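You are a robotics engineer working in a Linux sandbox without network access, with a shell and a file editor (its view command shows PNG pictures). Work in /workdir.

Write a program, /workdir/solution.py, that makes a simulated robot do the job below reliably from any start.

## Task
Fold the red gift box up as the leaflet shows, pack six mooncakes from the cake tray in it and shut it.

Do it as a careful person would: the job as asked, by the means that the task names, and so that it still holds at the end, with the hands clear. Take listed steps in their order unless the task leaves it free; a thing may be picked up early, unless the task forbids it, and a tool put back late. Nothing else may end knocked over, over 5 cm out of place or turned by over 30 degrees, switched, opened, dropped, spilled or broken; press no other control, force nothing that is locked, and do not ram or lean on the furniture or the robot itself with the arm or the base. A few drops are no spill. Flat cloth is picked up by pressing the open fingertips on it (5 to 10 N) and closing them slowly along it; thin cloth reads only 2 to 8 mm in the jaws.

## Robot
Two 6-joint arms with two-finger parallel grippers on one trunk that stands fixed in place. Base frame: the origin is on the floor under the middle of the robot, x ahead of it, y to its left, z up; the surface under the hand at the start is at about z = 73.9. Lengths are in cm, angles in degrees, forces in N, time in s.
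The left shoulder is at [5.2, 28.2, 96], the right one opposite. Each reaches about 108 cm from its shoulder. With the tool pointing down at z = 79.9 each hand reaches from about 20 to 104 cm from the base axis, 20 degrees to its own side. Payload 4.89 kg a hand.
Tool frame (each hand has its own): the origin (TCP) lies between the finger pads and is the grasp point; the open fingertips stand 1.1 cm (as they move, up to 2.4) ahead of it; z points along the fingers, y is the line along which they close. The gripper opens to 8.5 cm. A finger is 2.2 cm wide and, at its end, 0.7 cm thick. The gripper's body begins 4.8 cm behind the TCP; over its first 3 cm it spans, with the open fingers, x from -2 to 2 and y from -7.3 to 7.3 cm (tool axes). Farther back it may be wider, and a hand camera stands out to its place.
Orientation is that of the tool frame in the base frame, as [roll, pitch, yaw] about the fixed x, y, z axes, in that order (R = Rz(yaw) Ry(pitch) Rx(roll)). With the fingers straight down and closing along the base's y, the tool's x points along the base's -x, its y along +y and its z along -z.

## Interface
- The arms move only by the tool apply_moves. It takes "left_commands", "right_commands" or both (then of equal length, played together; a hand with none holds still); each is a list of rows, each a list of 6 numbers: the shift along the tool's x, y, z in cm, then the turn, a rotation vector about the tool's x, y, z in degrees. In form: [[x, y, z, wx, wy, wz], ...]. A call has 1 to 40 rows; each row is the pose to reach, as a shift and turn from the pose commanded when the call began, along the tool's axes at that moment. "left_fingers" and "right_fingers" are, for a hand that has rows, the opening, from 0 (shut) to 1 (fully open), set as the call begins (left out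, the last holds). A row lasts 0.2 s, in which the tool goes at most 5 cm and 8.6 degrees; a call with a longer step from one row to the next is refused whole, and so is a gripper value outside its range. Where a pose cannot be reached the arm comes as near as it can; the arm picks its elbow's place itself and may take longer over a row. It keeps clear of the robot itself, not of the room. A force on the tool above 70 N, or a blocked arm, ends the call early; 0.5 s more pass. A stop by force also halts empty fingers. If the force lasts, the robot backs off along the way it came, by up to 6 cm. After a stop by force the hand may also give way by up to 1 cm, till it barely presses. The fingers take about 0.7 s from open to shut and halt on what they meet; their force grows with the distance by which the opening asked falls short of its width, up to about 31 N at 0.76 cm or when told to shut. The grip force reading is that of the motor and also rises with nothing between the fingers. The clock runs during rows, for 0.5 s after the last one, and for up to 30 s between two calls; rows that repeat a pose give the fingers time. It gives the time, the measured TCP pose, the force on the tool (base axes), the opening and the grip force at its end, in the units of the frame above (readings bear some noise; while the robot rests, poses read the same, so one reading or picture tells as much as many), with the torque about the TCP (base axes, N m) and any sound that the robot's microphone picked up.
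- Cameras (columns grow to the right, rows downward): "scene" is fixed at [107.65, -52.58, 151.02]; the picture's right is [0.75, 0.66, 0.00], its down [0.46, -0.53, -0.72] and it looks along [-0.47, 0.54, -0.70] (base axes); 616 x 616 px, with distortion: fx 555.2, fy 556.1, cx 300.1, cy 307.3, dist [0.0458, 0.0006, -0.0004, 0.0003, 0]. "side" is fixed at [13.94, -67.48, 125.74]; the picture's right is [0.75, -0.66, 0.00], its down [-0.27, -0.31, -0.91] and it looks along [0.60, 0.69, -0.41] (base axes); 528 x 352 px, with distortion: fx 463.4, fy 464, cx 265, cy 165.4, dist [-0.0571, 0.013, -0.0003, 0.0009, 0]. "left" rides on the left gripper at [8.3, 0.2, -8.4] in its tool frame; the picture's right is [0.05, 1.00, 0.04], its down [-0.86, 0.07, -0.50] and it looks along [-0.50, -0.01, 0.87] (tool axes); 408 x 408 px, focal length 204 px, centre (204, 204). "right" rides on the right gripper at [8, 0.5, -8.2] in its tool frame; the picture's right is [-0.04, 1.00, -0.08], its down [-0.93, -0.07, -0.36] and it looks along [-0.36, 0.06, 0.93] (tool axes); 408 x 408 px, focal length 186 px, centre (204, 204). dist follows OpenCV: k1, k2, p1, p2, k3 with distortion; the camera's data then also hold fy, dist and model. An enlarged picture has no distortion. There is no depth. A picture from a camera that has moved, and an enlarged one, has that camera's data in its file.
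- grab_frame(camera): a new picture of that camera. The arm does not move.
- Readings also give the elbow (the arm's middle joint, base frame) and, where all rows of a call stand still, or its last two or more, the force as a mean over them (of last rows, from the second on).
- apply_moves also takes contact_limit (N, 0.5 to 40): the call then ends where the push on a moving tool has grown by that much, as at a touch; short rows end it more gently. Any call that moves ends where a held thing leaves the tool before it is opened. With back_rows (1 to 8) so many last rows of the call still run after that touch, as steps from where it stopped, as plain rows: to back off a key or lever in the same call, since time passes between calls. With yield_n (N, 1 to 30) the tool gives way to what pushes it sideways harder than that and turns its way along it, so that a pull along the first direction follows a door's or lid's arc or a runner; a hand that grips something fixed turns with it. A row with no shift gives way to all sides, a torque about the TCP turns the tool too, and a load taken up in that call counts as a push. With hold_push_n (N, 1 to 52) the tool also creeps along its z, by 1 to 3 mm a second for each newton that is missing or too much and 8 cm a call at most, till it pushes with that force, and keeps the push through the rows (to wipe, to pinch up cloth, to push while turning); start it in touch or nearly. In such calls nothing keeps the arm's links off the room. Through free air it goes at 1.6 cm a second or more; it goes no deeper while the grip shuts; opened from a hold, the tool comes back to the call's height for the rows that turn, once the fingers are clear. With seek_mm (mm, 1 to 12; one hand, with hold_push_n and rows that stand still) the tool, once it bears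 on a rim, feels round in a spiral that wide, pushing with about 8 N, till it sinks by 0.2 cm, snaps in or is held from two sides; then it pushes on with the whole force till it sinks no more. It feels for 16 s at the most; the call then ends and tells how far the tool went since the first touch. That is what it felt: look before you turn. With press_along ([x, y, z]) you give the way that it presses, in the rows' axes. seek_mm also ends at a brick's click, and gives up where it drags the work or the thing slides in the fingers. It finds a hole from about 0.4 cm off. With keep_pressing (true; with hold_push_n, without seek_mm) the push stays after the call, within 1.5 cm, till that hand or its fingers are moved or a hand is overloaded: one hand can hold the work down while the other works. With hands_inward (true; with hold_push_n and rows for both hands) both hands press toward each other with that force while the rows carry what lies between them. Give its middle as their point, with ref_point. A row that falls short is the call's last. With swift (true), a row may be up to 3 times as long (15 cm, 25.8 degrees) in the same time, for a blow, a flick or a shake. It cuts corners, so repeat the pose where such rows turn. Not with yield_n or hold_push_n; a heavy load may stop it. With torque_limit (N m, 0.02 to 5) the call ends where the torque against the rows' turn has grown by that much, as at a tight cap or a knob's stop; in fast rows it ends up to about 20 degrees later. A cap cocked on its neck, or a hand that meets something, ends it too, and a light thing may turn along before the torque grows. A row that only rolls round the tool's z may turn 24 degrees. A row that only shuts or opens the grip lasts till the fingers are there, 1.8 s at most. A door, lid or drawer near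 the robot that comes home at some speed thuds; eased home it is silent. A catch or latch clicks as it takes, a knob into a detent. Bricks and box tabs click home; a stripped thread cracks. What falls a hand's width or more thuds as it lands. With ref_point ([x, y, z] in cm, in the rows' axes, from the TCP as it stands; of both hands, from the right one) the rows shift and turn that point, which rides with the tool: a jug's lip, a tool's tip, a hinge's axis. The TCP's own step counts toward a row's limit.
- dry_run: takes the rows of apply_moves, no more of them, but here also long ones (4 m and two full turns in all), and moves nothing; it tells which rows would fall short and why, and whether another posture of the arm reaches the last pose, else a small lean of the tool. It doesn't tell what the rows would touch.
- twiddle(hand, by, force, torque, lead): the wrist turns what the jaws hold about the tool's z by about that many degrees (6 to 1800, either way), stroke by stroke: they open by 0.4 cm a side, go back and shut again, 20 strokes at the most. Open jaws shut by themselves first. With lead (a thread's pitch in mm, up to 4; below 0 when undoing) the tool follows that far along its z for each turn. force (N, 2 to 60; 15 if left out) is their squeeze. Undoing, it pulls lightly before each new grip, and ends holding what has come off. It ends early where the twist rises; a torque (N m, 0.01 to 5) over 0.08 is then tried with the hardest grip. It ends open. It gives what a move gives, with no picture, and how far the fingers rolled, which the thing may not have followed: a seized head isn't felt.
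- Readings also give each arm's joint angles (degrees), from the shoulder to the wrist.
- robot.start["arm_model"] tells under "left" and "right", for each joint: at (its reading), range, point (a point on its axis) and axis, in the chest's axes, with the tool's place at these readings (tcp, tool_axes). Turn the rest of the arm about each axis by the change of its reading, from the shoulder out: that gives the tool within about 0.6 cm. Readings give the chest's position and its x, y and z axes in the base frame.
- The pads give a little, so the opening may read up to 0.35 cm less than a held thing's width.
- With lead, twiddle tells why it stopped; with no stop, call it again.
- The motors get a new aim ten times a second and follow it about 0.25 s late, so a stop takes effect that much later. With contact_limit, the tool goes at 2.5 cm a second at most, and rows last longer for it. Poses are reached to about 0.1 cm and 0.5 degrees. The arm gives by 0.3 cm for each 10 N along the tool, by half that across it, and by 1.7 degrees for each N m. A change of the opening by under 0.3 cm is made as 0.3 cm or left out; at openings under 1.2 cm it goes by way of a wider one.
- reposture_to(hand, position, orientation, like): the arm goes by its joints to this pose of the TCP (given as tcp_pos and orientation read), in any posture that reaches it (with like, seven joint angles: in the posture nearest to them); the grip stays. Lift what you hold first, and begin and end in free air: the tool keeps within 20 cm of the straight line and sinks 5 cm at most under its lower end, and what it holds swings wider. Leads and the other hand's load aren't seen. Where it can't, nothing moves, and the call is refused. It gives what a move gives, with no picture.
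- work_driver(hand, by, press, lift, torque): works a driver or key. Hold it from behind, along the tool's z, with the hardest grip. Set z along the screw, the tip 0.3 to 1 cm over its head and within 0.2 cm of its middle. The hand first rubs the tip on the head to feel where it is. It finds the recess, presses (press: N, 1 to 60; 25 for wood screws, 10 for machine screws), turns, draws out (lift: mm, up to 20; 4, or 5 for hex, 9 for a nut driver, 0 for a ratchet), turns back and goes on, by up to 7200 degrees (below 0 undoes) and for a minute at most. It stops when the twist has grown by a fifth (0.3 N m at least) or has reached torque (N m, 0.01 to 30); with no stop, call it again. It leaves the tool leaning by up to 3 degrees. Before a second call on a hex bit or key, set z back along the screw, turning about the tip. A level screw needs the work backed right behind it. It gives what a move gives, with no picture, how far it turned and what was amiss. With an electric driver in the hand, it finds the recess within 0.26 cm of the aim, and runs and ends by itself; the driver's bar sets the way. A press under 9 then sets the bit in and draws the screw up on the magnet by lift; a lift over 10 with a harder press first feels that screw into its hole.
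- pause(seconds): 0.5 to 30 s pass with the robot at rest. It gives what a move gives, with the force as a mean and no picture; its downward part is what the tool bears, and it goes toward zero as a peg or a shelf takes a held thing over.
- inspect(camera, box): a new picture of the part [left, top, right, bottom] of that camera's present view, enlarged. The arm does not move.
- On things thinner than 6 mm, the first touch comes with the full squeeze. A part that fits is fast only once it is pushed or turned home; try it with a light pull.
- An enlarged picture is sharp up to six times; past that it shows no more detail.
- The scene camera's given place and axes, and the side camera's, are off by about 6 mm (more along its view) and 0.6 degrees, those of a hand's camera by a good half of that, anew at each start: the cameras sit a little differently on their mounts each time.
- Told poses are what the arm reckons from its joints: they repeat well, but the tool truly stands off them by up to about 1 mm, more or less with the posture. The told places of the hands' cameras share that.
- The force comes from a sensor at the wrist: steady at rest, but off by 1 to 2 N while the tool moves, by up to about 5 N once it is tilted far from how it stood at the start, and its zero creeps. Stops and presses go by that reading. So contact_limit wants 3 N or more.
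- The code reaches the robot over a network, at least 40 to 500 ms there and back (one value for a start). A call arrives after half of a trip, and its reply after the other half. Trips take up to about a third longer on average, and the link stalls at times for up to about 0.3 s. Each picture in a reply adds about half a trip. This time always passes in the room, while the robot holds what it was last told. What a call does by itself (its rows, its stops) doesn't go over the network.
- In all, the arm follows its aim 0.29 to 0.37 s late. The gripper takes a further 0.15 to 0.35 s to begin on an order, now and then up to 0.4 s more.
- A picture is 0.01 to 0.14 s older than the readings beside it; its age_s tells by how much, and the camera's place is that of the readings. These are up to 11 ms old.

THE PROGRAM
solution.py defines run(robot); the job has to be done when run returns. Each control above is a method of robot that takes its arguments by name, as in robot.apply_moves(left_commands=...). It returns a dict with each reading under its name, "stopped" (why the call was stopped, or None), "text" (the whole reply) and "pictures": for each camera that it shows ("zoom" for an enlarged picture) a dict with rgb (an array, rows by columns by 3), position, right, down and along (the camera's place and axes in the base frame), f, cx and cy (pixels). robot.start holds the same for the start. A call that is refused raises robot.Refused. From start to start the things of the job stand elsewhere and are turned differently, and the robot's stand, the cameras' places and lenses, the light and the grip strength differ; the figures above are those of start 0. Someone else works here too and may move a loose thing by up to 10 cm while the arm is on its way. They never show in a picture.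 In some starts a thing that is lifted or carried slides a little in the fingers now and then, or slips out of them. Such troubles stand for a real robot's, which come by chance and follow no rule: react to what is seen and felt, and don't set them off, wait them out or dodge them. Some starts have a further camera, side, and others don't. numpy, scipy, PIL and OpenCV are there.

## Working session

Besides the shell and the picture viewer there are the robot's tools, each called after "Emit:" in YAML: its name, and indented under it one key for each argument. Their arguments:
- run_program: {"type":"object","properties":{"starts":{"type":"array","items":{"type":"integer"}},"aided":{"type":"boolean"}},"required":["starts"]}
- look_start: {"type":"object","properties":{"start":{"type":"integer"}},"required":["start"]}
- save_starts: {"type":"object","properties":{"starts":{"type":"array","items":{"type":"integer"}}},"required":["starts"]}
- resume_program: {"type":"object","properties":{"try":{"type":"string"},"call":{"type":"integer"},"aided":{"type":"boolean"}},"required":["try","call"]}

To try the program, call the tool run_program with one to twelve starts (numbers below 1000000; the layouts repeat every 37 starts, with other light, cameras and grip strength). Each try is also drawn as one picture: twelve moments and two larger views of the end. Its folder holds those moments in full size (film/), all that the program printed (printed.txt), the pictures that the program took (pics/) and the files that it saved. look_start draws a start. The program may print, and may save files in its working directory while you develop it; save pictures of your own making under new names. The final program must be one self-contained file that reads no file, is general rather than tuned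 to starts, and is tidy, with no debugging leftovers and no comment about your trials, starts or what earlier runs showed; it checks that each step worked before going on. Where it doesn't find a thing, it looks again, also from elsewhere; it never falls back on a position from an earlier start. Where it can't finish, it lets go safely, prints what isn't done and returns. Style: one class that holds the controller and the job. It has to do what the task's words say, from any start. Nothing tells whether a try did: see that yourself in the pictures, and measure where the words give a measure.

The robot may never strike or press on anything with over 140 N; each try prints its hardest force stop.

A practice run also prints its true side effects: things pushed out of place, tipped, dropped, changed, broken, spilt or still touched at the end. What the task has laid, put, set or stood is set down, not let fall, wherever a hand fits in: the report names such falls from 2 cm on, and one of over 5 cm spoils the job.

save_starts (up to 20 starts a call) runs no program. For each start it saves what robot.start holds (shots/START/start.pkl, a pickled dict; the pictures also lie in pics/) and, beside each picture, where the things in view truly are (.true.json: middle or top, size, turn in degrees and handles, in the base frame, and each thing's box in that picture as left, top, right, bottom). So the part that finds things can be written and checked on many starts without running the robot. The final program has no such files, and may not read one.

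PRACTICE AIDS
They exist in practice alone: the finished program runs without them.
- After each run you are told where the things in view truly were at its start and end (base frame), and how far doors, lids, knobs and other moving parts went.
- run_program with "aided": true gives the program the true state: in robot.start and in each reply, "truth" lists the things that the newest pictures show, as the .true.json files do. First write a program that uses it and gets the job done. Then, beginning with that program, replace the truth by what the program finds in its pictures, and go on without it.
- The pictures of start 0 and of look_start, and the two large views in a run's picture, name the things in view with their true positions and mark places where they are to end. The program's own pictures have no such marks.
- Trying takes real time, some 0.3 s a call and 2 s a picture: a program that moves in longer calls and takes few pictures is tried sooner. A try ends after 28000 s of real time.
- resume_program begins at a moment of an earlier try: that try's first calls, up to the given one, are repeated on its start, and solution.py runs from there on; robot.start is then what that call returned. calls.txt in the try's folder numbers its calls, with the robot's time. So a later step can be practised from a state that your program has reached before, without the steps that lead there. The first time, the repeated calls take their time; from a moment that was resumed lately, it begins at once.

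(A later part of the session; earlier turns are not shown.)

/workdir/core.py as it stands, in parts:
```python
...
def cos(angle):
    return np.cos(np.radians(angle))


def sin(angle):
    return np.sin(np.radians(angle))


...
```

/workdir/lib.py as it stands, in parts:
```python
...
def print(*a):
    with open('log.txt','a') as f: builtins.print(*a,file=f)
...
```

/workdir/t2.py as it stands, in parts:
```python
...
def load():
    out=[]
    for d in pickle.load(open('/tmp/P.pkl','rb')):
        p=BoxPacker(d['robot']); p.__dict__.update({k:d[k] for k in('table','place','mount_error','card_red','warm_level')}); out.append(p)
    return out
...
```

View /workdir/v/leaf.png

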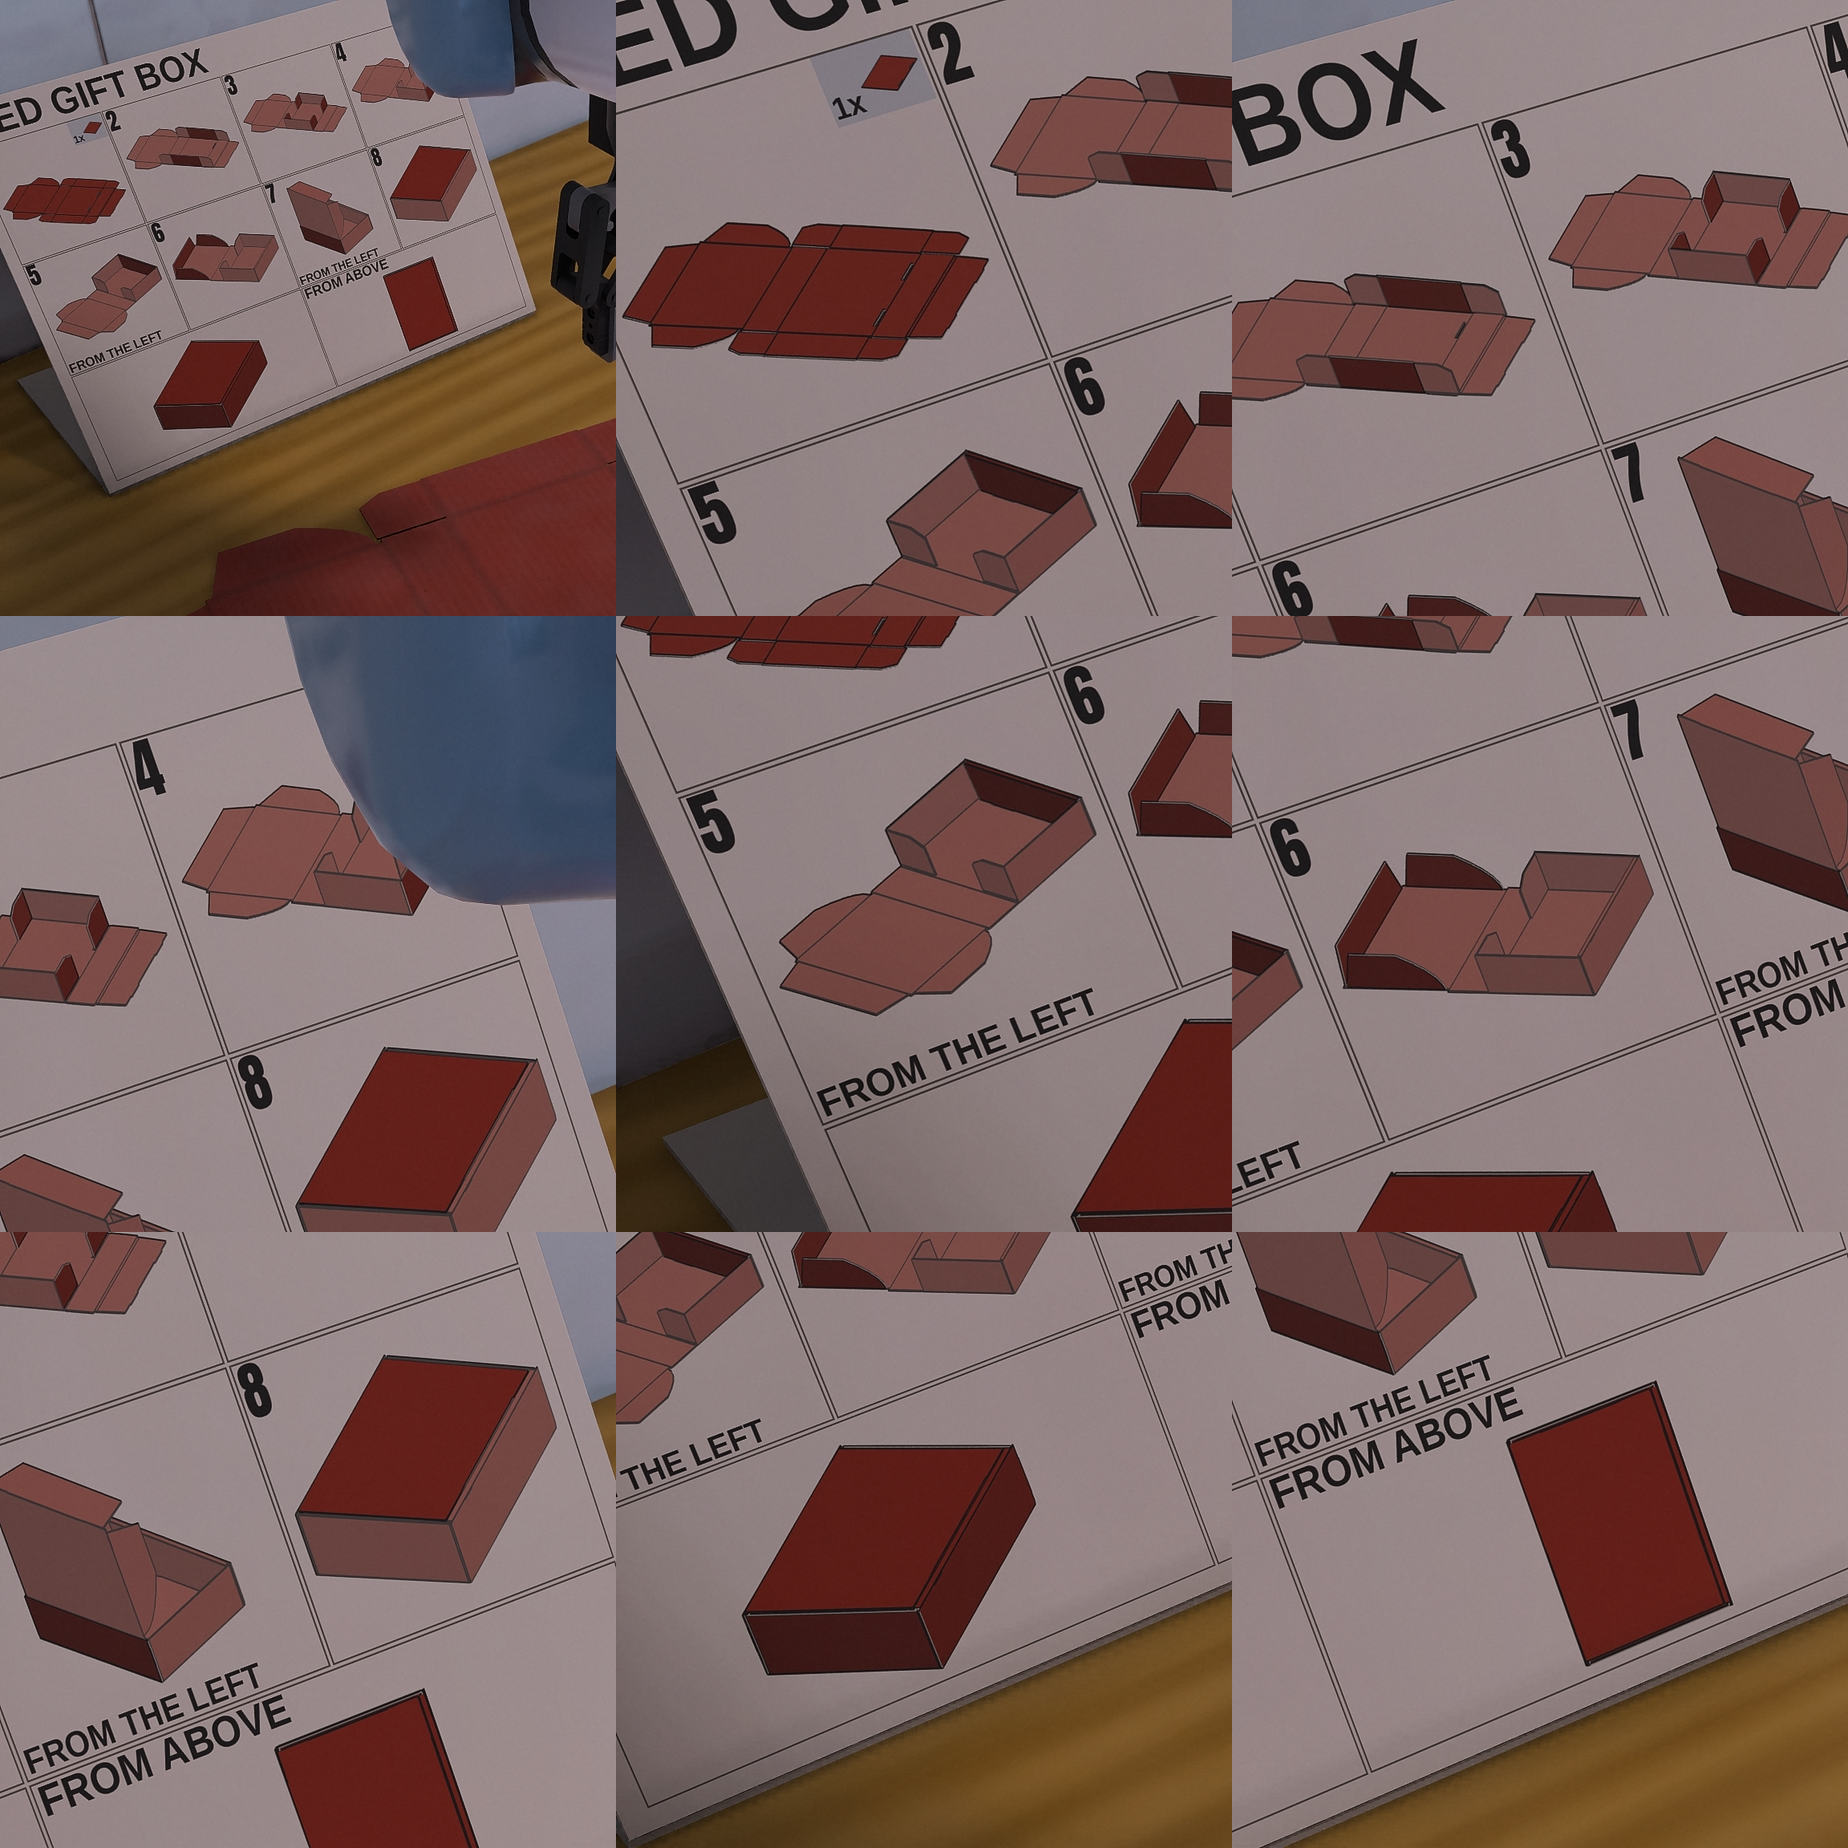

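```bash
cd /workdir && python - <<'E'
import json,numpy as np,os,glob,cv2,pickle
from PIL import Image
# warp the leaflet's face from the best hand-camera picture of each try
def face(L):
    c=np.array(L['centre']); yaw=np.radians(L['yaw']); u=np.array([np.cos(yaw),np.sin(yaw),0]); v=np.array([-np.sin(yaw),np.cos(yaw),0])
    w,d,h=L['size']; z0=L['foot_top_z'][0]
    bl=c-u*w/2-v*d/2; bl[2]=z0
    return bl,u*w,v*d*0.62+np.array([0,0,h])
ims=[]
for i in range(20):
    runs=sorted(glob.glob(f'runs/0[23][0-9]_start{i}'),key=lambda d:len(glob.glob(d+'/pics/*')))
    if not runs: continue
    L=None
    for f in glob.glob(f'shots/{i}/pics/*.true.json'):
        t=json.load(open(f)); T=t['things'] if isinstance(t,dict) else t
        L=next((x for x in T if 'leaf' in x['name']),L)
    if L is None: print(i,'no leaflet'); continue
    bl,a,b=face(L); s,t=np.meshgrid(np.linspace(0,1,450),np.linspace(1,0,300)); P=bl+s[...,None]*a+t[...,None]*b
    best=(0,None)
    for f in glob.glob(runs[-1]+'/pics/*.json')+glob.glob(f'shots/{i}/pics/*.json'):
        if 'true' in f or not ('left' in f or 'right' in f or 'side' in f): continue
        c=json.load(open(f)); R=np.array([c['right'],c['down'],c['along']]); q=(P[::10,::10]-c['position'])@R.T
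        px=q[...,:2]/np.maximum(q[...,2:],.1)*c['f']+[c['cx'],c['cy']]
        ok=((px>0)&(px<2*np.array([c['cx'],c['cy']]))).all(-1)[3:20]
        e1=np.diff(px,axis=0)[3:20,:-1]; e2=np.diff(px,axis=1)[3:20]
        sc=np.sum(np.sqrt(np.abs(e1[...,0]*e2[...,1]-e1[...,1]*e2[...,0]))*ok[:,:-1])*ok.mean()
        if sc>best[0]: best=(sc,f)
    if not best[1]: continue
    c=json.load(open(best[1])); R=np.array([c['right'],c['down'],c['along']]); q=(P-c['position'])@R.T
    px=(q[...,:2]/np.maximum(q[...,2:],.1)*c['f']+[c['cx'],c['cy']]).astype(np.float32)
    im=cv2.remap(np.array(Image.open(best[1][:-4]+'png').convert('RGB')),px[...,0],px[...,1],cv2.INTER_CUBIC)
    cv2.putText(im,str(i),(5,290),0,1,(255,255,0),2); ims.append(Image.fromarray(im))
m=Image.new('RGB',(450*4,300*((len(ims)+3)//4)))
for k,a in enumerate(ims): m.paste(a,(450*(k%4),300*(k//4)))
m.save('v/m.png'); print(len(ims))
E
```

```text
1 no leaflet
2 no leaflet
3 no leaflet
4 no leaflet
5 no leaflet
6 no leaflet
7 no leaflet
8 no leaflet
9 no leaflet
10 no leaflet
11 no leaflet
12 no leaflet
13 no leaflet
14 no leaflet
15 no leaflet
16 no leaflet
17 no leaflet
18 no leaflet
19 no leaflet
1
```

View /workdir/v/scenes.png

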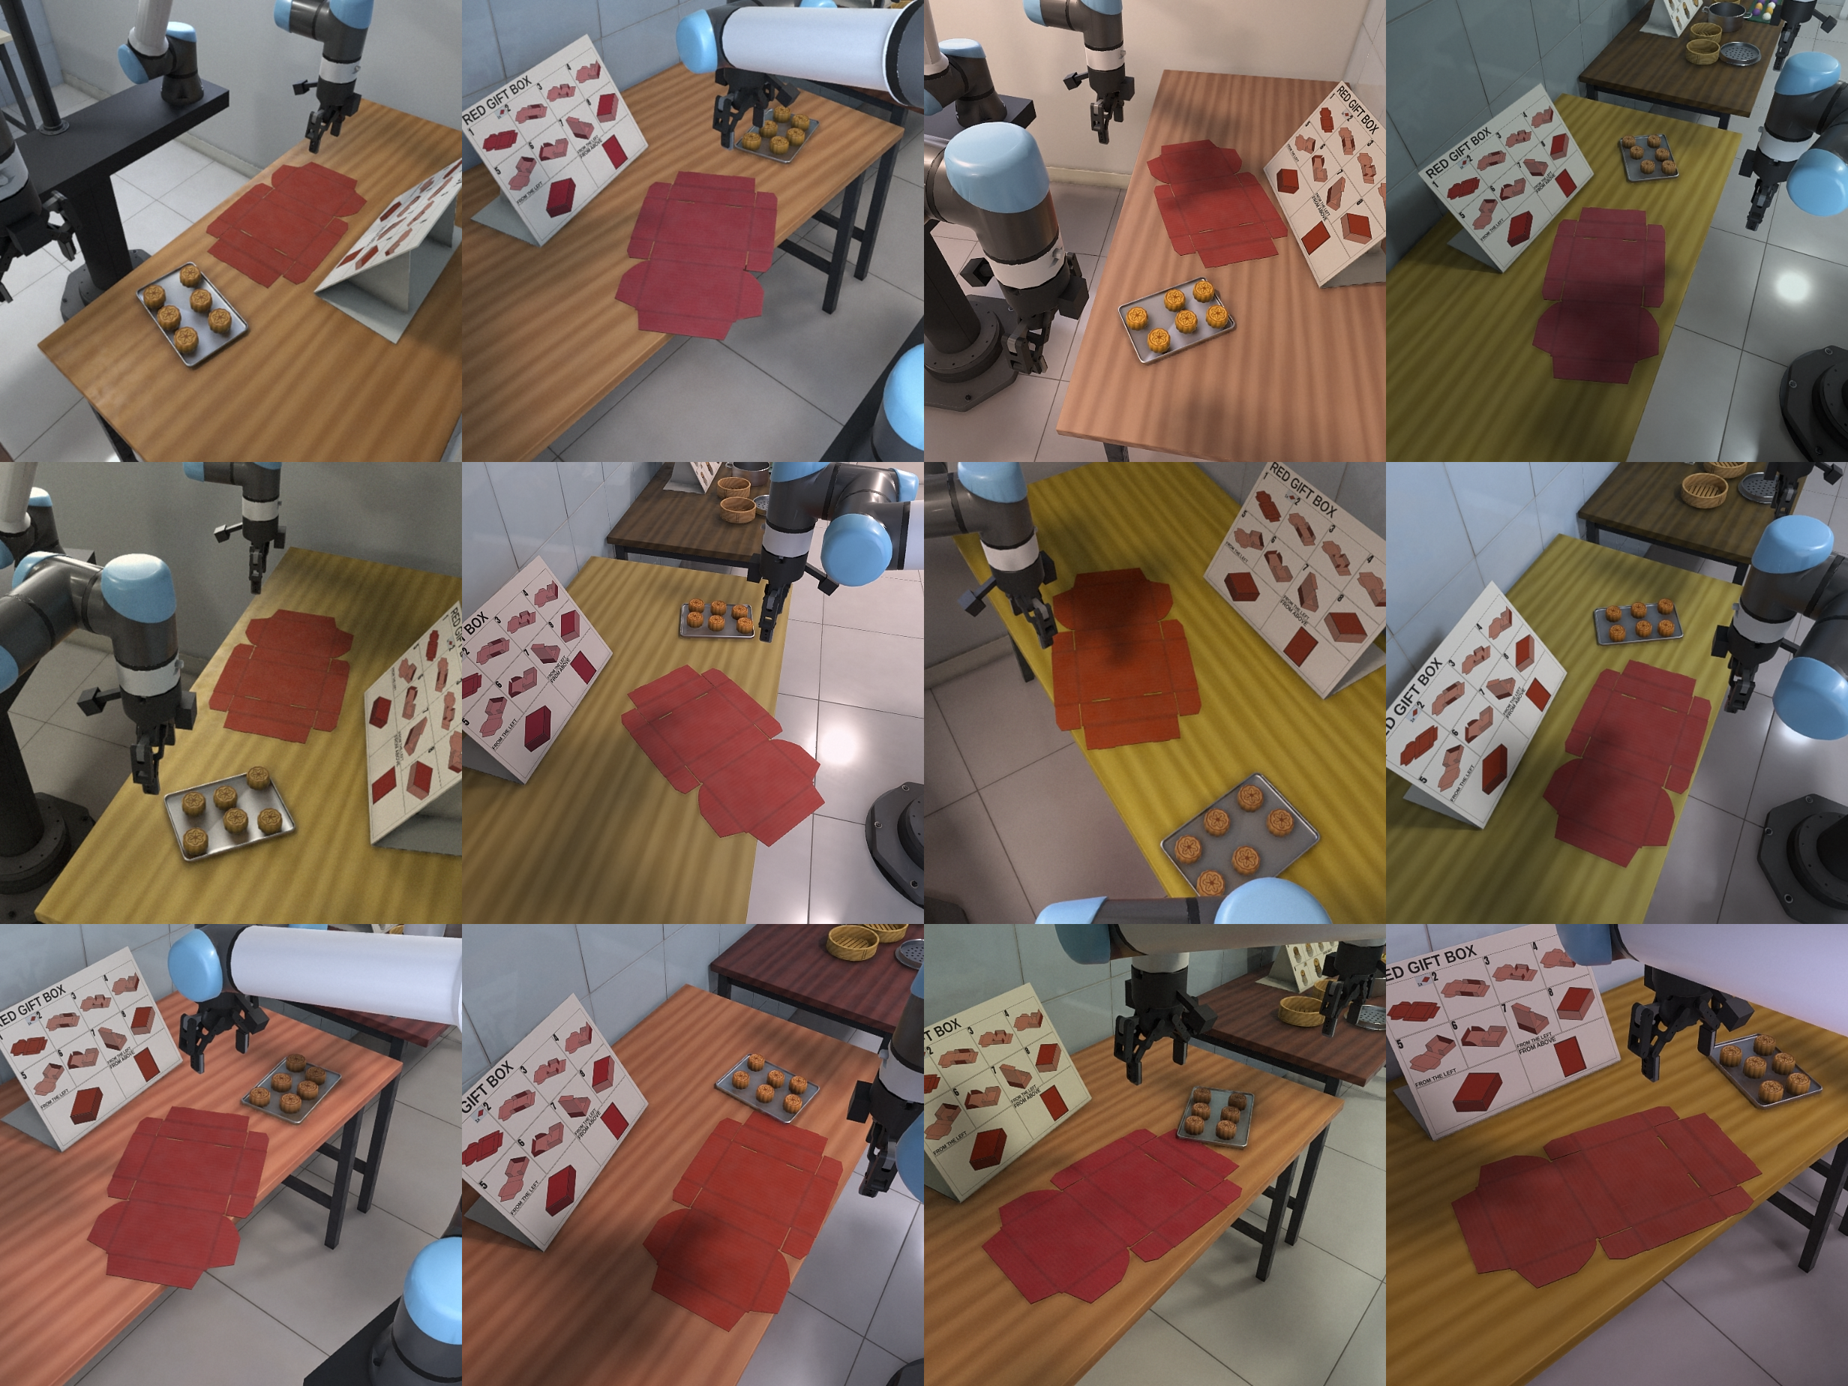

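```bash
cd /workdir && ls runs/002_start11 runs/002_start11/pics | head -40; cat runs/002_start11/solution.py | head -40; python - <<'E'
import json,glob
for i in (1,2,11):
  for f in glob.glob(f'/workdir/shots/{i}/pics/*.true.json'):
    t=json.load(open(f)); T=t['things'] if isinstance(t,dict) else t
    print(f[-30:],sorted({x['name'] for x in T if 'red gift' not in x['name']}))
E
```

```text
runs/002_start11:
calls.txt
film
film.png
pics
printed.txt
solution.py
z0.png
z1.png
z2.png
z3.png
z4.png
z5.png
z6.png
z7.png
z8.png

runs/002_start11/pics:
000_left.json
000_left.png
000_right.json
000_right.png
000_scene.json
000_scene.png
000_side.json
000_side.png
001_zoom.json
001_zoom.png
002_zoom.json
002_zoom.png
003_zoom.json
003_zoom.png
004_zoom.json
004_zoom.png
005_zoom.json
005_zoom.png
006_zoom.json
006_zoom.png
007_zoom.json
007_zoom.png
import numpy as np, time
from PIL import Image
def run(robot):
    print([m for m in dir(robot) if not m.startswith('_')])
    for i,b in enumerate([[0,0,360,360],[0,60,120,180],[80,20,200,140],[170,0,290,120],[0,120,120,240],[80,90,200,210],[170,60,290,180],[60,150,200,290],[170,120,290,240]]):
        r=robot.inspect(camera='scene',box=b)
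        p=r['pictures']['zoom']
        print({k:(v if k!='rgb' else v.shape) for k,v in p.items()})
        Image.fromarray(p['rgb']).save(f'z{i}.png')
    print(r['text'])
    print(r.keys())
hots/1/pics/000_side.true.json ['mooncake']
ots/1/pics/000_scene.true.json ['mooncake']
ots/1/pics/000_right.true.json ['mooncake']
hots/1/pics/000_left.true.json ['mooncake']
hots/2/pics/000_side.true.json ['cake tray', 'mooncake']
ots/2/pics/000_scene.true.json ['cake tray', 'mooncake']
ots/2/pics/000_right.true.json ['cake tray', 'mooncake']
hots/2/pics/000_left.true.json ['cake tray', 'mooncake']
ots/11/pics/000_side.true.json ['mooncake']
ts/11/pics/000_scene.true.json ['mooncake']
ts/11/pics/000_right.true.json ['mooncake']
ots/11/pics/000_left.true.json ['mooncake']
```

Emit:
run_program:
  starts: [20,21,22,23,24,25,26,27,28,29,30,31]

```text
start 20: the program ran to its end; ended at 837 s after 444 calls; force stops 0; side effects: none; picture: runs/050_start20/film.png
truly, at the start (base frame, cm): red gift box middle [76.9, 1.7, 74.0], turned 22.0 degrees; mooncake middle [79.1, -29.9, 75.6], turned 116.0 degrees; red gift box inside top [76.9, 1.9, 74.1], turned 22.0 degrees; mooncake middle [70.8, -25.9, 75.6], turned 148.0 degrees; mooncake middle [74.3, -37.7, 75.6], turned -86.0 degrees; mooncake middle [78.3, -23.5, 75.6], turned -95.0 degrees; mooncake middle [73.4, -31.5, 75.6], turned -98.0 degrees; mooncake middle [80.0, -35.9, 75.6], turned -179.0 degrees; red gift box left back ear middle [62.0, 6.2, 74.0], turned to 0.0 degrees (shut 90.0, open 0.0); red gift box left side middle [65.6, -2.8, 74.0], turned to 0.0 degrees (shut 90.0, open 0.0); red gift box left lid wing middle [59.1, 15.7, 74.0], turned to 0.0 degrees (shut 90.0, open 0.0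); red gift box left front ear middle [69.4, -12.0, 74.0], turned to -0.0 degrees (shut 90.0, open 0.0); red gift box back wall middle [73.3, 10.8, 74.0], turned to -0.0 degrees (shut 90.0, open 0.0); red gift box lid middle [69.7, 19.6, 74.0], turned to -0.0 degrees (shut 90.0, open 0.0); cake tray middle [75.8, -30.6, 74.5], turned -168.0 degrees; red gift box front wall middle [80.6, -7.4, 74.0], turned to -0.0 degrees (shut 90.0, open 0.0)
truly, at the end (base frame, cm): red gift box middle [71.4, 3.6, 74.0], turned 12.0 degrees; mooncake middle [76.2, 7.3, 75.4], turned -95.0 degrees; red gift box inside top [71.4, 3.8, 74.1], turned 12.0 degrees; mooncake middle [77.3, 2.0, 75.4], turned 148.0 degrees; mooncake middle [70.7, 6.1, 75.4], turned 116.0 degrees; mooncake middle [72.0, 0.8, 75.4], turned -98.0 degrees; mooncake middle [65.7, 5.0, 75.4], turned -179.0 degrees; mooncake middle [66.7, -0.4, 75.4], turned -86.0 degrees; cake tray middle [75.8, -30.6, 74.5], turned -168.0 degrees; red gift box left front ear middle [66.3, -4.6, 76.7], turned to 89.6 degrees (shut 90.0, open 0.0); red gift box left back ear middle [63.2, 9.0, 76.6], turned to 89.6 degrees (shut 90.0, open 0.0); red gift box back wall middle [69.9, 10.8, 76.7], turned to 87.6 degrees (shut 90.0, open 0.0); red gift box left lid wing middle [62.4, 1.9, 77.5], turned to 91.7 degrees (shut 90.0, open 0.0); red gift box left side middle [62.0, 1.6, 76.7], turned to 89.4 degrees (shut 90.0, open 0.0); red gift box wall top middle [72.9, -3.2, 79.2], turned to 91.2 degrees (shut 90.0, open 0.0); red gift box front wall middle [72.9, -3.4, 76.7], turned to 89.5 degrees (shut 90.0, open 0.0)
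truly, parts that move: red gift box left back ear turns from 90 (shut) to 0 (open) degrees: 0 at the start, -44.4 to 171.8 on the way, 89.6 at the end; red gift box left side turns from 90 (shut) to 0 (open) degrees: 0 at the start, 0 to 156 on the way, 89.4 at the end; red gift box left lid wing turns from 90 (shut) to 0 (open) degrees: 0 at the start, -0.4 to 172 on the way, 91.7 at the end; red gift box left front ear turns from 90 (shut) to 0 (open) degrees: -0 at the start, -44.5 to 169.4 on the way, 89.6 at the end; red gift box back wall turns from 90 (shut) to 0 (open) degrees: -0 at the start, -0.7 to 90.5 on the way, 87.6 at the end; red gift box lid turns from 90 (shut) to 0 (open) degrees: -0 at the start, -0.2 to 90.5 on the way, 90.5 at the end; red gift box front wall turns from 90 (shut) to 0 (open) degrees: -0 at the start, -0 to 90.5 on the way, 89.5 at the end; red gift box right side turns from 90 (shut) to 0 (open) degrees: 0 at the start, 0 to 155 on the way, 89.4 at the end
The box is folded, packed with six mooncakes and shut.

start 21: the program ran to its end; ended at 851 s after 402 calls; force stops 0; side effects: mc cake was dropped, not set down; mooncake was let fall 7 cm into its place; picture: runs/050_start21/film.png
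truly, at the start (base frame, cm): red gift box middle [77.7, 7.1, 74.9], turned -12.0 degrees; mooncake middle [76.0, -25.9, 76.7], turned -86.0 degrees; red gift box inside top [77.7, 7.2, 75.0], turned -12.0 degrees; mooncake middle [76.8, -10.2, 76.8], turned -152.0 degrees; mooncake middle [83.2, -23.9, 76.7], turned 30.0 degrees; mooncake middle [70.5, -14.0, 76.8], turned 17.0 degrees; mooncake middle [78.8, -18.8, 76.8], turned -83.0 degrees; mooncake middle [71.2, -20.5, 76.7], turned 16.0 degrees; red gift box left back ear middle [67.7, 19.1, 74.9], turned to 0.0 degrees (shut 90.0, open 0.0); red gift box left side middle [65.7, 9.5, 74.9], turned to -0.0 degrees (shut 90.0, open 0.0); red gift box left lid wing middle [70.6, 28.5, 74.9], turned to 0.0 degrees (shut 90.0, open 0.0); red gift box left front ear middle [63.8, -0.2, 74.9], turned to -0.0 degrees (shut 90.0, open 0.0); red gift box back wall middle [79.7, 16.7, 74.9], turned to -0.0 degrees (shut 90.0, open 0.0); cake tray middle [76.1, -19.0, 75.5], turned -158.0 degrees; red gift box lid middle [81.6, 25.9, 74.9], turned to 0.0 degrees (shut 90.0, open 0.0); red gift box front wall middle [75.7, -2.6, 74.9], turned to -0.0 degrees (shut 90.0, open 0.0)
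truly, at the end (base frame, cm): red gift box middle [73.3, 10.1, 74.9], turned -3.0 degrees; mooncake middle [78.8, 12.5, 76.4], turned -152.0 degrees; red gift box inside top [73.3, 10.3, 75.0], turned -3.0 degrees; mooncake middle [78.6, 7.0, 76.4], turned 17.0 degrees; mooncake middle [73.5, 12.8, 76.4], turned -84.0 degrees; mooncake middle [73.3, 7.4, 76.4], turned 17.0 degrees; mooncake middle [68.0, 13.2, 76.4], turned 29.0 degrees; mooncake middle [67.6, 7.6, 76.4], turned -86.0 degrees; cake tray middle [76.0, -18.9, 75.3], turned -158.0 degrees; red gift box left back ear middle [66.7, 17.3, 77.5], turned to 91.5 degrees (shut 90.0, open 0.0); red gift box left front ear middle [66.3, 3.4, 77.5], turned to 89.6 degrees (shut 90.0, open 0.0); red gift box wall top middle [73.0, 3.1, 80.1], turned to 91.7 degrees (shut 90.0, open 0.0); red gift box front wall middle [73.0, 2.9, 77.6], turned to 89.5 degrees (shut 90.0, open 0.0); red gift box lid flap middle [73.0, 3.8, 78.6], turned to 90.1 degrees (shut 90.0, open 0.0); red gift box back wall middle [73.6, 17.4, 77.5], turned to 87.7 degrees (shut 90.0, open 0.0); red gift box inner wall middle [73.0, 3.4, 77.6], turned to 87.5 degrees (shut 90.0, open 0.0)
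truly, parts that move: red gift box left back ear turns from 90 (shut) to 0 (open) degrees: 0 at the start, -45.7 to 169.9 on the way, 91.5 at the end; red gift box left side turns from 90 (shut) to 0 (open) degrees: -0 at the start, -0 to 156.5 on the way, 89.5 at the end; red gift box left lid wing turns from 90 (shut) to 0 (open) degrees: 0 at the start, 0 to 172 on the way, 92.4 at the end; red gift box left front ear turns from 90 (shut) to 0 (open) degrees: -0 at the start, -45.7 to 170.5 on the way, 89.6 at the end; red gift box back wall turns from 90 (shut) to 0 (open) degrees: -0 at the start, -0.3 to 90.5 on the way, 87.7 at the end; red gift box lid turns from 90 (shut) to 0 (open) degrees: 0 at the start, -0.4 to 89.3 on the way, 89.3 at the end; red gift box front wall turns from 90 (shut) to 0 (open) degrees: -0 at the start, -0 to 90.5 on the way, 89.5 at the end; red gift box right side turns from 90 (shut) to 0 (open) degrees: 0 at the start, 0 to 153.8 on the way, 89.5 at the end
The box is folded, packed with six mooncakes and shut.

start 22: the program ran to its end; ended at 785 s after 424 calls; force stops 0; side effects: none; picture: runs/050_start22/film.png
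truly, at the start (base frame, cm): red gift box middle [66.2, 22.6, 74.4], turned 13.0 degrees; mooncake middle [69.5, -8.2, 76.1], turned 137.0 degrees; red gift box inside top [66.2, 22.7, 74.5], turned 13.0 degrees; mooncake middle [71.6, -0.7, 76.1], turned 52.0 degrees; mooncake middle [79.6, -14.9, 76.1], turned -122.0 degrees; mooncake middle [78.5, -2.1, 76.1], turned 148.0 degrees; mooncake middle [70.9, -14.8, 76.1], turned 78.0 degrees; mooncake middle [77.7, -8.3, 76.1], turned -94.0 degrees; red gift box back wall middle [64.0, 32.2, 74.4], turned to -0.0 degrees (shut 90.0, open 0.0); red gift box right side middle [78.1, 25.4, 74.4], turned to 0.0 degrees (shut 90.0, open 0.0); red gift box left side middle [54.3, 19.9, 74.4], turned to -0.0 degrees (shut 90.0, open 0.0); red gift box right back ear middle [75.8, 34.9, 74.4], turned to 0.0 degrees (shut 90.0, open 0.0); red gift box left back ear middle [52.1, 29.4, 74.4], turned to 0.0 degrees (shut 90.0, open 0.0); red gift box front wall middle [68.4, 13.1, 74.4], turned to -0.0 degrees (shut 90.0, open 0.0); red gift box lid middle [61.8, 41.4, 74.4], turned to 0.0 degrees (shut 90.0, open 0.0); red gift box wall top middle [69.1, 10.3, 74.4], turned to -0.0 degrees (shut 90.0, open 0.0)
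truly, at the end (base frame, cm): red gift box middle [64.0, 22.2, 74.4], turned 13.0 degrees; mooncake middle [68.6, 26.0, 75.9], turned 51.0 degrees; red gift box inside top [64.0, 22.3, 74.5], turned 13.0 degrees; mooncake middle [70.0, 20.7, 75.9], turned 148.0 degrees; mooncake middle [63.5, 24.9, 75.9], turned 136.0 degrees; mooncake middle [64.8, 19.4, 75.9], turned -94.0 degrees; mooncake middle [58.2, 23.6, 75.9], turned 77.0 degrees; mooncake middle [59.5, 18.1, 75.9], turned -122.0 degrees; red gift box left front ear middle [59.2, 13.9, 77.1], turned to 89.6 degrees (shut 90.0, open 0.0); red gift box left back ear middle [55.8, 27.4, 77.0], turned to 91.2 degrees (shut 90.0, open 0.0); red gift box back wall middle [62.3, 29.3, 77.1], turned to 87.8 degrees (shut 90.0, open 0.0); red gift box left lid wing middle [55.1, 20.2, 77.8], turned to 91.5 degrees (shut 90.0, open 0.0); red gift box left side middle [54.7, 20.0, 77.1], turned to 89.5 degrees (shut 90.0, open 0.0); red gift box wall top middle [65.7, 15.4, 79.6], turned to 92.1 degrees (shut 90.0, open 0.0); red gift box front wall middle [65.7, 15.2, 77.1], turned to 89.5 degrees (shut 90.0, open 0.0); red gift box lid flap middle [65.5, 16.0, 77.7], turned to 88.8 degrees (shut 90.0, open 0.0)
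truly, parts that move: red gift box back wall turns from 90 (shut) to 0 (open) degrees: -0 at the start, -0.3 to 90.5 on the way, 87.8 at the end; red gift box right side turns from 90 (shut) to 0 (open) degrees: 0 at the start, 0 to 155.3 on the way, 89.5 at the end; red gift box left side turns from 90 (shut) to 0 (open) degrees: -0 at the start, -0 to 158 on the way, 89.5 at the end; red gift box right back ear turns from 90 (shut) to 0 (open) degrees: 0 at the start, -41.8 to 170.2 on the way, 92.5 at the end; red gift box left back ear turns from 90 (shut) to 0 (open) degrees: 0 at the start, -52.1 to 172 on the way, 91.2 at the end; red gift box front wall turns from 90 (shut) to 0 (open) degrees: -0 at the start, -0 to 90.5 on the way, 89.5 at the end; red gift box lid turns from 90 (shut) to 0 (open) degrees: 0 at the start, -0.5 to 90.9 on the way, 90.9 at the end; red gift box wall top turns from 90 (shut) to 0 (open) degrees: -0 at the start, -0 to 101.9 on the way, 92.1 at the end
The box is folded, packed with six mooncakes and shut.

start 23: the program ran to its end; ended at 798 s after 454 calls; force stops 0; side effects: none; picture: runs/050_start23/film.png
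truly, at the start (base frame, cm): red gift box middle [73.9, 32.4, 74.8], turned -18.0 degrees; mooncake middle [69.9, -8.6, 76.5], turned 165.0 degrees; red gift box inside top [74.0, 32.5, 74.9], turned -18.0 degrees; mooncake middle [81.3, -3.0, 76.5], turned -75.0 degrees; mooncake middle [74.0, -12.9, 76.5], turned -9.0 degrees; mooncake middle [74.3, -2.6, 76.5], turned 102.0 degrees; mooncake middle [76.8, 2.8, 76.5], turned 178.0 degrees; mooncake middle [78.7, -8.6, 76.5], turned -116.0 degrees; red gift box left front ear middle [59.3, 26.7, 74.8], turned to -0.0 degrees (shut 90.0, open 0.0); red gift box left side middle [62.3, 36.1, 74.8], turned to 0.0 degrees (shut 90.0, open 0.0); red gift box front wall middle [70.9, 23.1, 74.8], turned to -0.0 degrees (shut 90.0, open 0.0); red gift box left back ear middle [65.3, 45.4, 74.8], turned to 0.0 degrees (shut 90.0, open 0.0); red gift box wall top middle [70.1, 20.4, 74.8], turned to -0.0 degrees (shut 90.0, open 0.0); red gift box inner wall middle [69.2, 17.7, 74.8], turned to -0.0 degrees (shut 90.0, open 0.0); red gift box back wall middle [76.9, 41.8, 74.8], turned to -0.0 degrees (shut 90.0, open 0.0); cake tray middle [75.9, -5.2, 75.2], turned 140.0 degrees
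truly, at the end (base frame, cm): red gift box middle [68.1, 20.2, 74.8], turned 13.0 degrees; mooncake middle [72.7, 23.9, 76.3], turned 178.0 degrees; red gift box inside top [68.1, 20.4, 74.9], turned 13.0 degrees; mooncake middle [74.0, 18.7, 76.3], turned 103.0 degrees; mooncake middle [67.4, 22.8, 76.3], turned -75.0 degrees; mooncake middle [68.9, 17.5, 76.3], turned 134.0 degrees; mooncake middle [62.2, 21.7, 76.3], turned -115.0 degrees; mooncake middle [63.4, 16.1, 76.3], turned -10.0 degrees; red gift box left front ear middle [63.2, 11.9, 77.4], turned to 89.6 degrees (shut 90.0, open 0.0); red gift box left back ear middle [59.9, 25.4, 77.4], turned to 90.7 degrees (shut 90.0, open 0.0); red gift box back wall middle [66.4, 27.4, 77.4], turned to 87.7 degrees (shut 90.0, open 0.0); cake tray middle [75.9, -5.2, 75.2], turned 140.0 degrees; red gift box left lid wing middle [59.1, 18.3, 78.2], turned to 91.3 degrees (shut 90.0, open 0.0); red gift box left side middle [58.8, 18.0, 77.4], turned to 89.5 degrees (shut 90.0, open 0.0); red gift box wall top middle [69.7, 13.4, 80.0], turned to 91.5 degrees (shut 90.0, open 0.0); red gift box front wall middle [69.8, 13.2, 77.5], turned to 89.5 degrees (shut 90.0, open 0.0)
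truly, parts that move: red gift box left front ear turns from 90 (shut) to 0 (open) degrees: -0 at the start, -49.8 to 171.4 on the way, 89.6 at the end; red gift box left side turns from 90 (shut) to 0 (open) degrees: 0 at the start, 0 to 157.4 on the way, 89.5 at the end; red gift box front wall turns from 90 (shut) to 0 (open) degrees: -0 at the start, -0 to 90.5 on the way, 89.5 at the end; red gift box left back ear turns from 90 (shut) to 0 (open) degrees: 0 at the start, -49.8 to 169.9 on the way, 90.7 at the end; red gift box wall top turns from 90 (shut) to 0 (open) degrees: -0 at the start, -0 to 102.1 on the way, 91.5 at the end; red gift box inner wall turns from 90 (shut) to 0 (open) degrees: -0 at the start, -0 to 106.8 on the way, 87.7 at the end; red gift box back wall turns from 90 (shut) to 0 (open) degrees: -0 at the start, -0.6 to 90.5 on the way, 87.7 at the end; red gift box right side turns from 90 (shut) to 0 (open) degrees: 0 at the start, 0 to 153.8 on the way, 89.5 at the end
The box is folded, packed with six mooncakes and shut.

start 24: the program ran to its end; ended at 326 s after 211 calls; force stops 0; side effects: none; picture: runs/050_start24/film.png
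truly, at the start (base frame, cm): red gift box middle [81.4, 49.2, 73.4], turned -17.0 degrees; mooncake middle [84.0, 10.7, 75.0], turned -85.0 degrees; red gift box inside top [81.4, 49.3, 73.5], turned -17.0 degrees; mooncake middle [77.0, 0.5, 75.0], turned 120.0 degrees; mooncake middle [89.5, -4.0, 75.0], turned 121.0 degrees; mooncake middle [79.3, -5.8, 75.0], turned -28.0 degrees; mooncake middle [76.2, 6.0, 75.0], turned -90.0 degrees; mooncake middle [85.6, 3.7, 75.0], turned -73.0 degrees; red gift box left front ear middle [66.8, 43.4, 73.4], turned to -0.0 degrees (shut 90.0, open 0.0); red gift box left side middle [69.7, 52.8, 73.4], turned to 0.0 degrees (shut 90.0, open 0.0); red gift box inner wall middle [76.8, 34.4, 73.4], turned to -0.0 degrees (shut 90.0, open 0.0); red gift box wall top middle [77.6, 37.1, 73.4], turned to -0.0 degrees (shut 90.0, open 0.0); red gift box front wall middle [78.5, 39.8, 73.4], turned to -0.0 degrees (shut 90.0, open 0.0); red gift box left back ear middle [72.7, 62.1, 73.4], turned to 0.0 degrees (shut 90.0, open 0.0); cake tray middle [82.4, 1.3, 73.8], turned -160.0 degrees
truly, at the end (base frame, cm): red gift box middle [76.2, 34.4, 73.4], turned 20.0 degrees; mooncake middle [84.0, 10.7, 75.0], turned -85.0 degrees; red gift box inside top [76.2, 34.5, 73.5], turned 20.0 degrees; mooncake middle [77.0, 0.5, 75.0], turned 120.0 degrees; mooncake middle [89.5, -4.0, 75.0], turned 121.0 degrees; mooncake middle [79.3, -5.8, 75.0], turned -28.0 degrees; mooncake middle [76.2, 6.0, 75.0], turned -90.0 degrees; mooncake middle [85.6, 3.7, 75.0], turned -73.0 degrees; red gift box left front ear middle [72.0, 25.3, 76.4], turned to 88.5 degrees (shut 90.0, open 0.0); red gift box inner wall middle [81.0, 21.5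, 78.5], turned to 1.3 degrees (shut 90.0, open 0.0); red gift box left back ear middle [67.1, 38.3, 76.3], turned to 92.3 degrees (shut 90.0, open 0.0); red gift box lid middle [69.5, 52.4, 73.4], turned to 0.0 degrees (shut 90.0, open 0.0); red gift box left side middle [66.9, 30.9, 76.0], turned to 81.4 degrees (shut 90.0, open 0.0); red gift box wall top middle [80.2, 23.5, 76.7], turned to 1.3 degrees (shut 90.0, open 0.0); red gift box back wall middle [72.8, 43.6, 73.4], turned to -0.0 degrees (shut 90.0, open 0.0); red gift box left lid wing middle [58.9, 48.8, 73.4], turned to 0.1 degrees (shut 90.0, open 0.0)
truly, parts that move: red gift box left front ear turns from 90 (shut) to 0 (open) degrees: -0 at the start, -43.3 to 170.2 on the way, 88.5 at the end; red gift box left side turns from 90 (shut) to 0 (open) degrees: 0 at the start, 0 to 155.8 on the way, 81.4 at the end; red gift box inner wall turns from 90 (shut) to 0 (open) degrees: -0 at the start, -0 to 8.9 on the way, 1.3 at the end; red gift box wall top turns from 90 (shut) to 0 (open) degrees: -0 at the start, -0 to 9.6 on the way, 1.3 at the end; red gift box front wall turns from 90 (shut) to 0 (open) degrees: -0 at the start, -0 to 50.1 on the way, 37.4 at the end; red gift box left back ear turns from 90 (shut) to 0 (open) degrees: 0 at the start, -43.2 to 171.9 on the way, 92.3 at the end; red gift box back wall turns from 90 (shut) to 0 (open) degrees: -0 at the start, -0.1 to -0 on the way, -0 at the end; red gift box right side turns from 90 (shut) to 0 (open) degrees: 0 at the start, 0 to 153.7 on the way, 80.7 at the end
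Not done, as there is no room to work on the inner wall. Still to fold: inner wall, near wing, far wing, flap, back wall, lid. Cakes still to pack: 6.

start 25: the program ran to its end; ended at 680 s after 404 calls; force stops 0; side effects: none; picture: runs/050_start25/film.png
truly, at the start (base frame, cm): red gift box middle [62.8, 25.2, 74.8], turned 17.0 degrees; mooncake middle [72.7, -14.1, 76.3], turned -62.0 degrees; red gift box inside top [62.8, 25.3, 74.9], turned 17.0 degrees; mooncake middle [68.6, -9.5, 76.3], turned 11.0 degrees; mooncake middle [79.1, -1.0, 76.3], turned -146.0 degrees; mooncake middle [82.9, -7.3, 76.3], turned 93.0 degrees; mooncake middle [72.6, -4.7, 76.3], turned -91.0 degrees; mooncake middle [77.1, -10.1, 76.3], turned 47.0 degrees; red gift box front wall middle [65.7, 15.8, 74.8], turned to -0.0 degrees (shut 90.0, open 0.0); red gift box wall top middle [66.6, 13.1, 74.8], turned to -0.0 degrees (shut 90.0, open 0.0); red gift box left side middle [51.2, 21.6, 74.8], turned to 0.0 degrees (shut 90.0, open 0.0); red gift box left front ear middle [54.1, 12.2, 74.8], turned to -0.0 degrees (shut 90.0, open 0.0); red gift box inner wall middle [67.4, 10.4, 74.8], turned to -0.0 degrees (shut 90.0, open 0.0); red gift box back wall middle [60.0, 34.6, 74.8], turned to -0.0 degrees (shut 90.0, open 0.0); red gift box right side middle [74.5, 28.8, 74.8], turned to 0.0 degrees (shut 90.0, open 0.0); red gift box right front ear middle [77.4, 19.3, 74.8], turned to -0.0 degrees (shut 90.0, open 0.0)
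truly, at the end (base frame, cm): red gift box middle [60.8, 19.1, 74.8], turned 16.0 degrees; mooncake middle [65.3, 23.0, 76.1], turned -91.0 degrees; red gift box inside top [60.8, 19.2, 74.9], turned 16.0 degrees; mooncake middle [66.9, 17.9, 76.1], turned -146.0 degrees; mooncake middle [60.0, 21.6, 76.1], turned -5.0 degrees; mooncake middle [61.7, 16.4, 76.1], turned 17.0 degrees; mooncake middle [55.0, 20.3, 76.1], turned -164.0 degrees; mooncake middle [56.4, 14.9, 76.1], turned -62.0 degrees; red gift box left front ear middle [56.3, 10.6, 77.4], turned to 89.6 degrees (shut 90.0, open 0.0); red gift box left back ear middle [52.3, 23.8, 77.4], turned to 91.8 degrees (shut 90.0, open 0.0); red gift box back wall middle [58.8, 26.1, 77.4], turned to 87.9 degrees (shut 90.0, open 0.0); red gift box left side middle [51.6, 16.5, 77.4], turned to 89.4 degrees (shut 90.0, open 0.0); red gift box left lid wing middle [51.9, 16.7, 78.1], turned to 91.0 degrees (shut 90.0, open 0.0); red gift box wall top middle [62.8, 12.4, 80.0], turned to 92.9 degrees (shut 90.0, open 0.0); red gift box front wall middle [62.8, 12.2, 77.4], turned to 89.5 degrees (shut 90.0, open 0.0); red gift box lid flap middle [62.6, 13.0, 77.9], turned to 88.2 degrees (shut 90.0, open 0.0)
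truly, parts that move: red gift box front wall turns from 90 (shut) to 0 (open) degrees: -0 at the start, -0 to 90.5 on the way, 89.5 at the end; red gift box wall top turns from 90 (shut) to 0 (open) degrees: -0 at the start, -0 to 102 on the way, 92.9 at the end; red gift box left side turns from 90 (shut) to 0 (open) degrees: 0 at the start, 0 to 158 on the way, 89.4 at the end; red gift box left front ear turns from 90 (shut) to 0 (open) degrees: -0 at the start, -51.9 to 171 on the way, 89.6 at the end; red gift box inner wall turns from 90 (shut) to 0 (open) degrees: -0 at the start, -0 to 97 on the way, 86.3 at the end; red gift box back wall turns from 90 (shut) to 0 (open) degrees: -0 at the start, -0.2 to 90.5 on the way, 87.9 at the end; red gift box right side turns from 90 (shut) to 0 (open) degrees: 0 at the start, 0 to 156.1 on the way, 89.5 at the end; red gift box right front ear turns from 90 (shut) to 0 (open) degrees: -0 at the start, -44.3 to 171 on the way, 89.6 at the end
The box is folded, packed with six mooncakes and shut.

start 26: the program ran to its end; ended at 1000 s after 544 calls; force stops 0; side effects: none; picture: runs/050_start26/film.png
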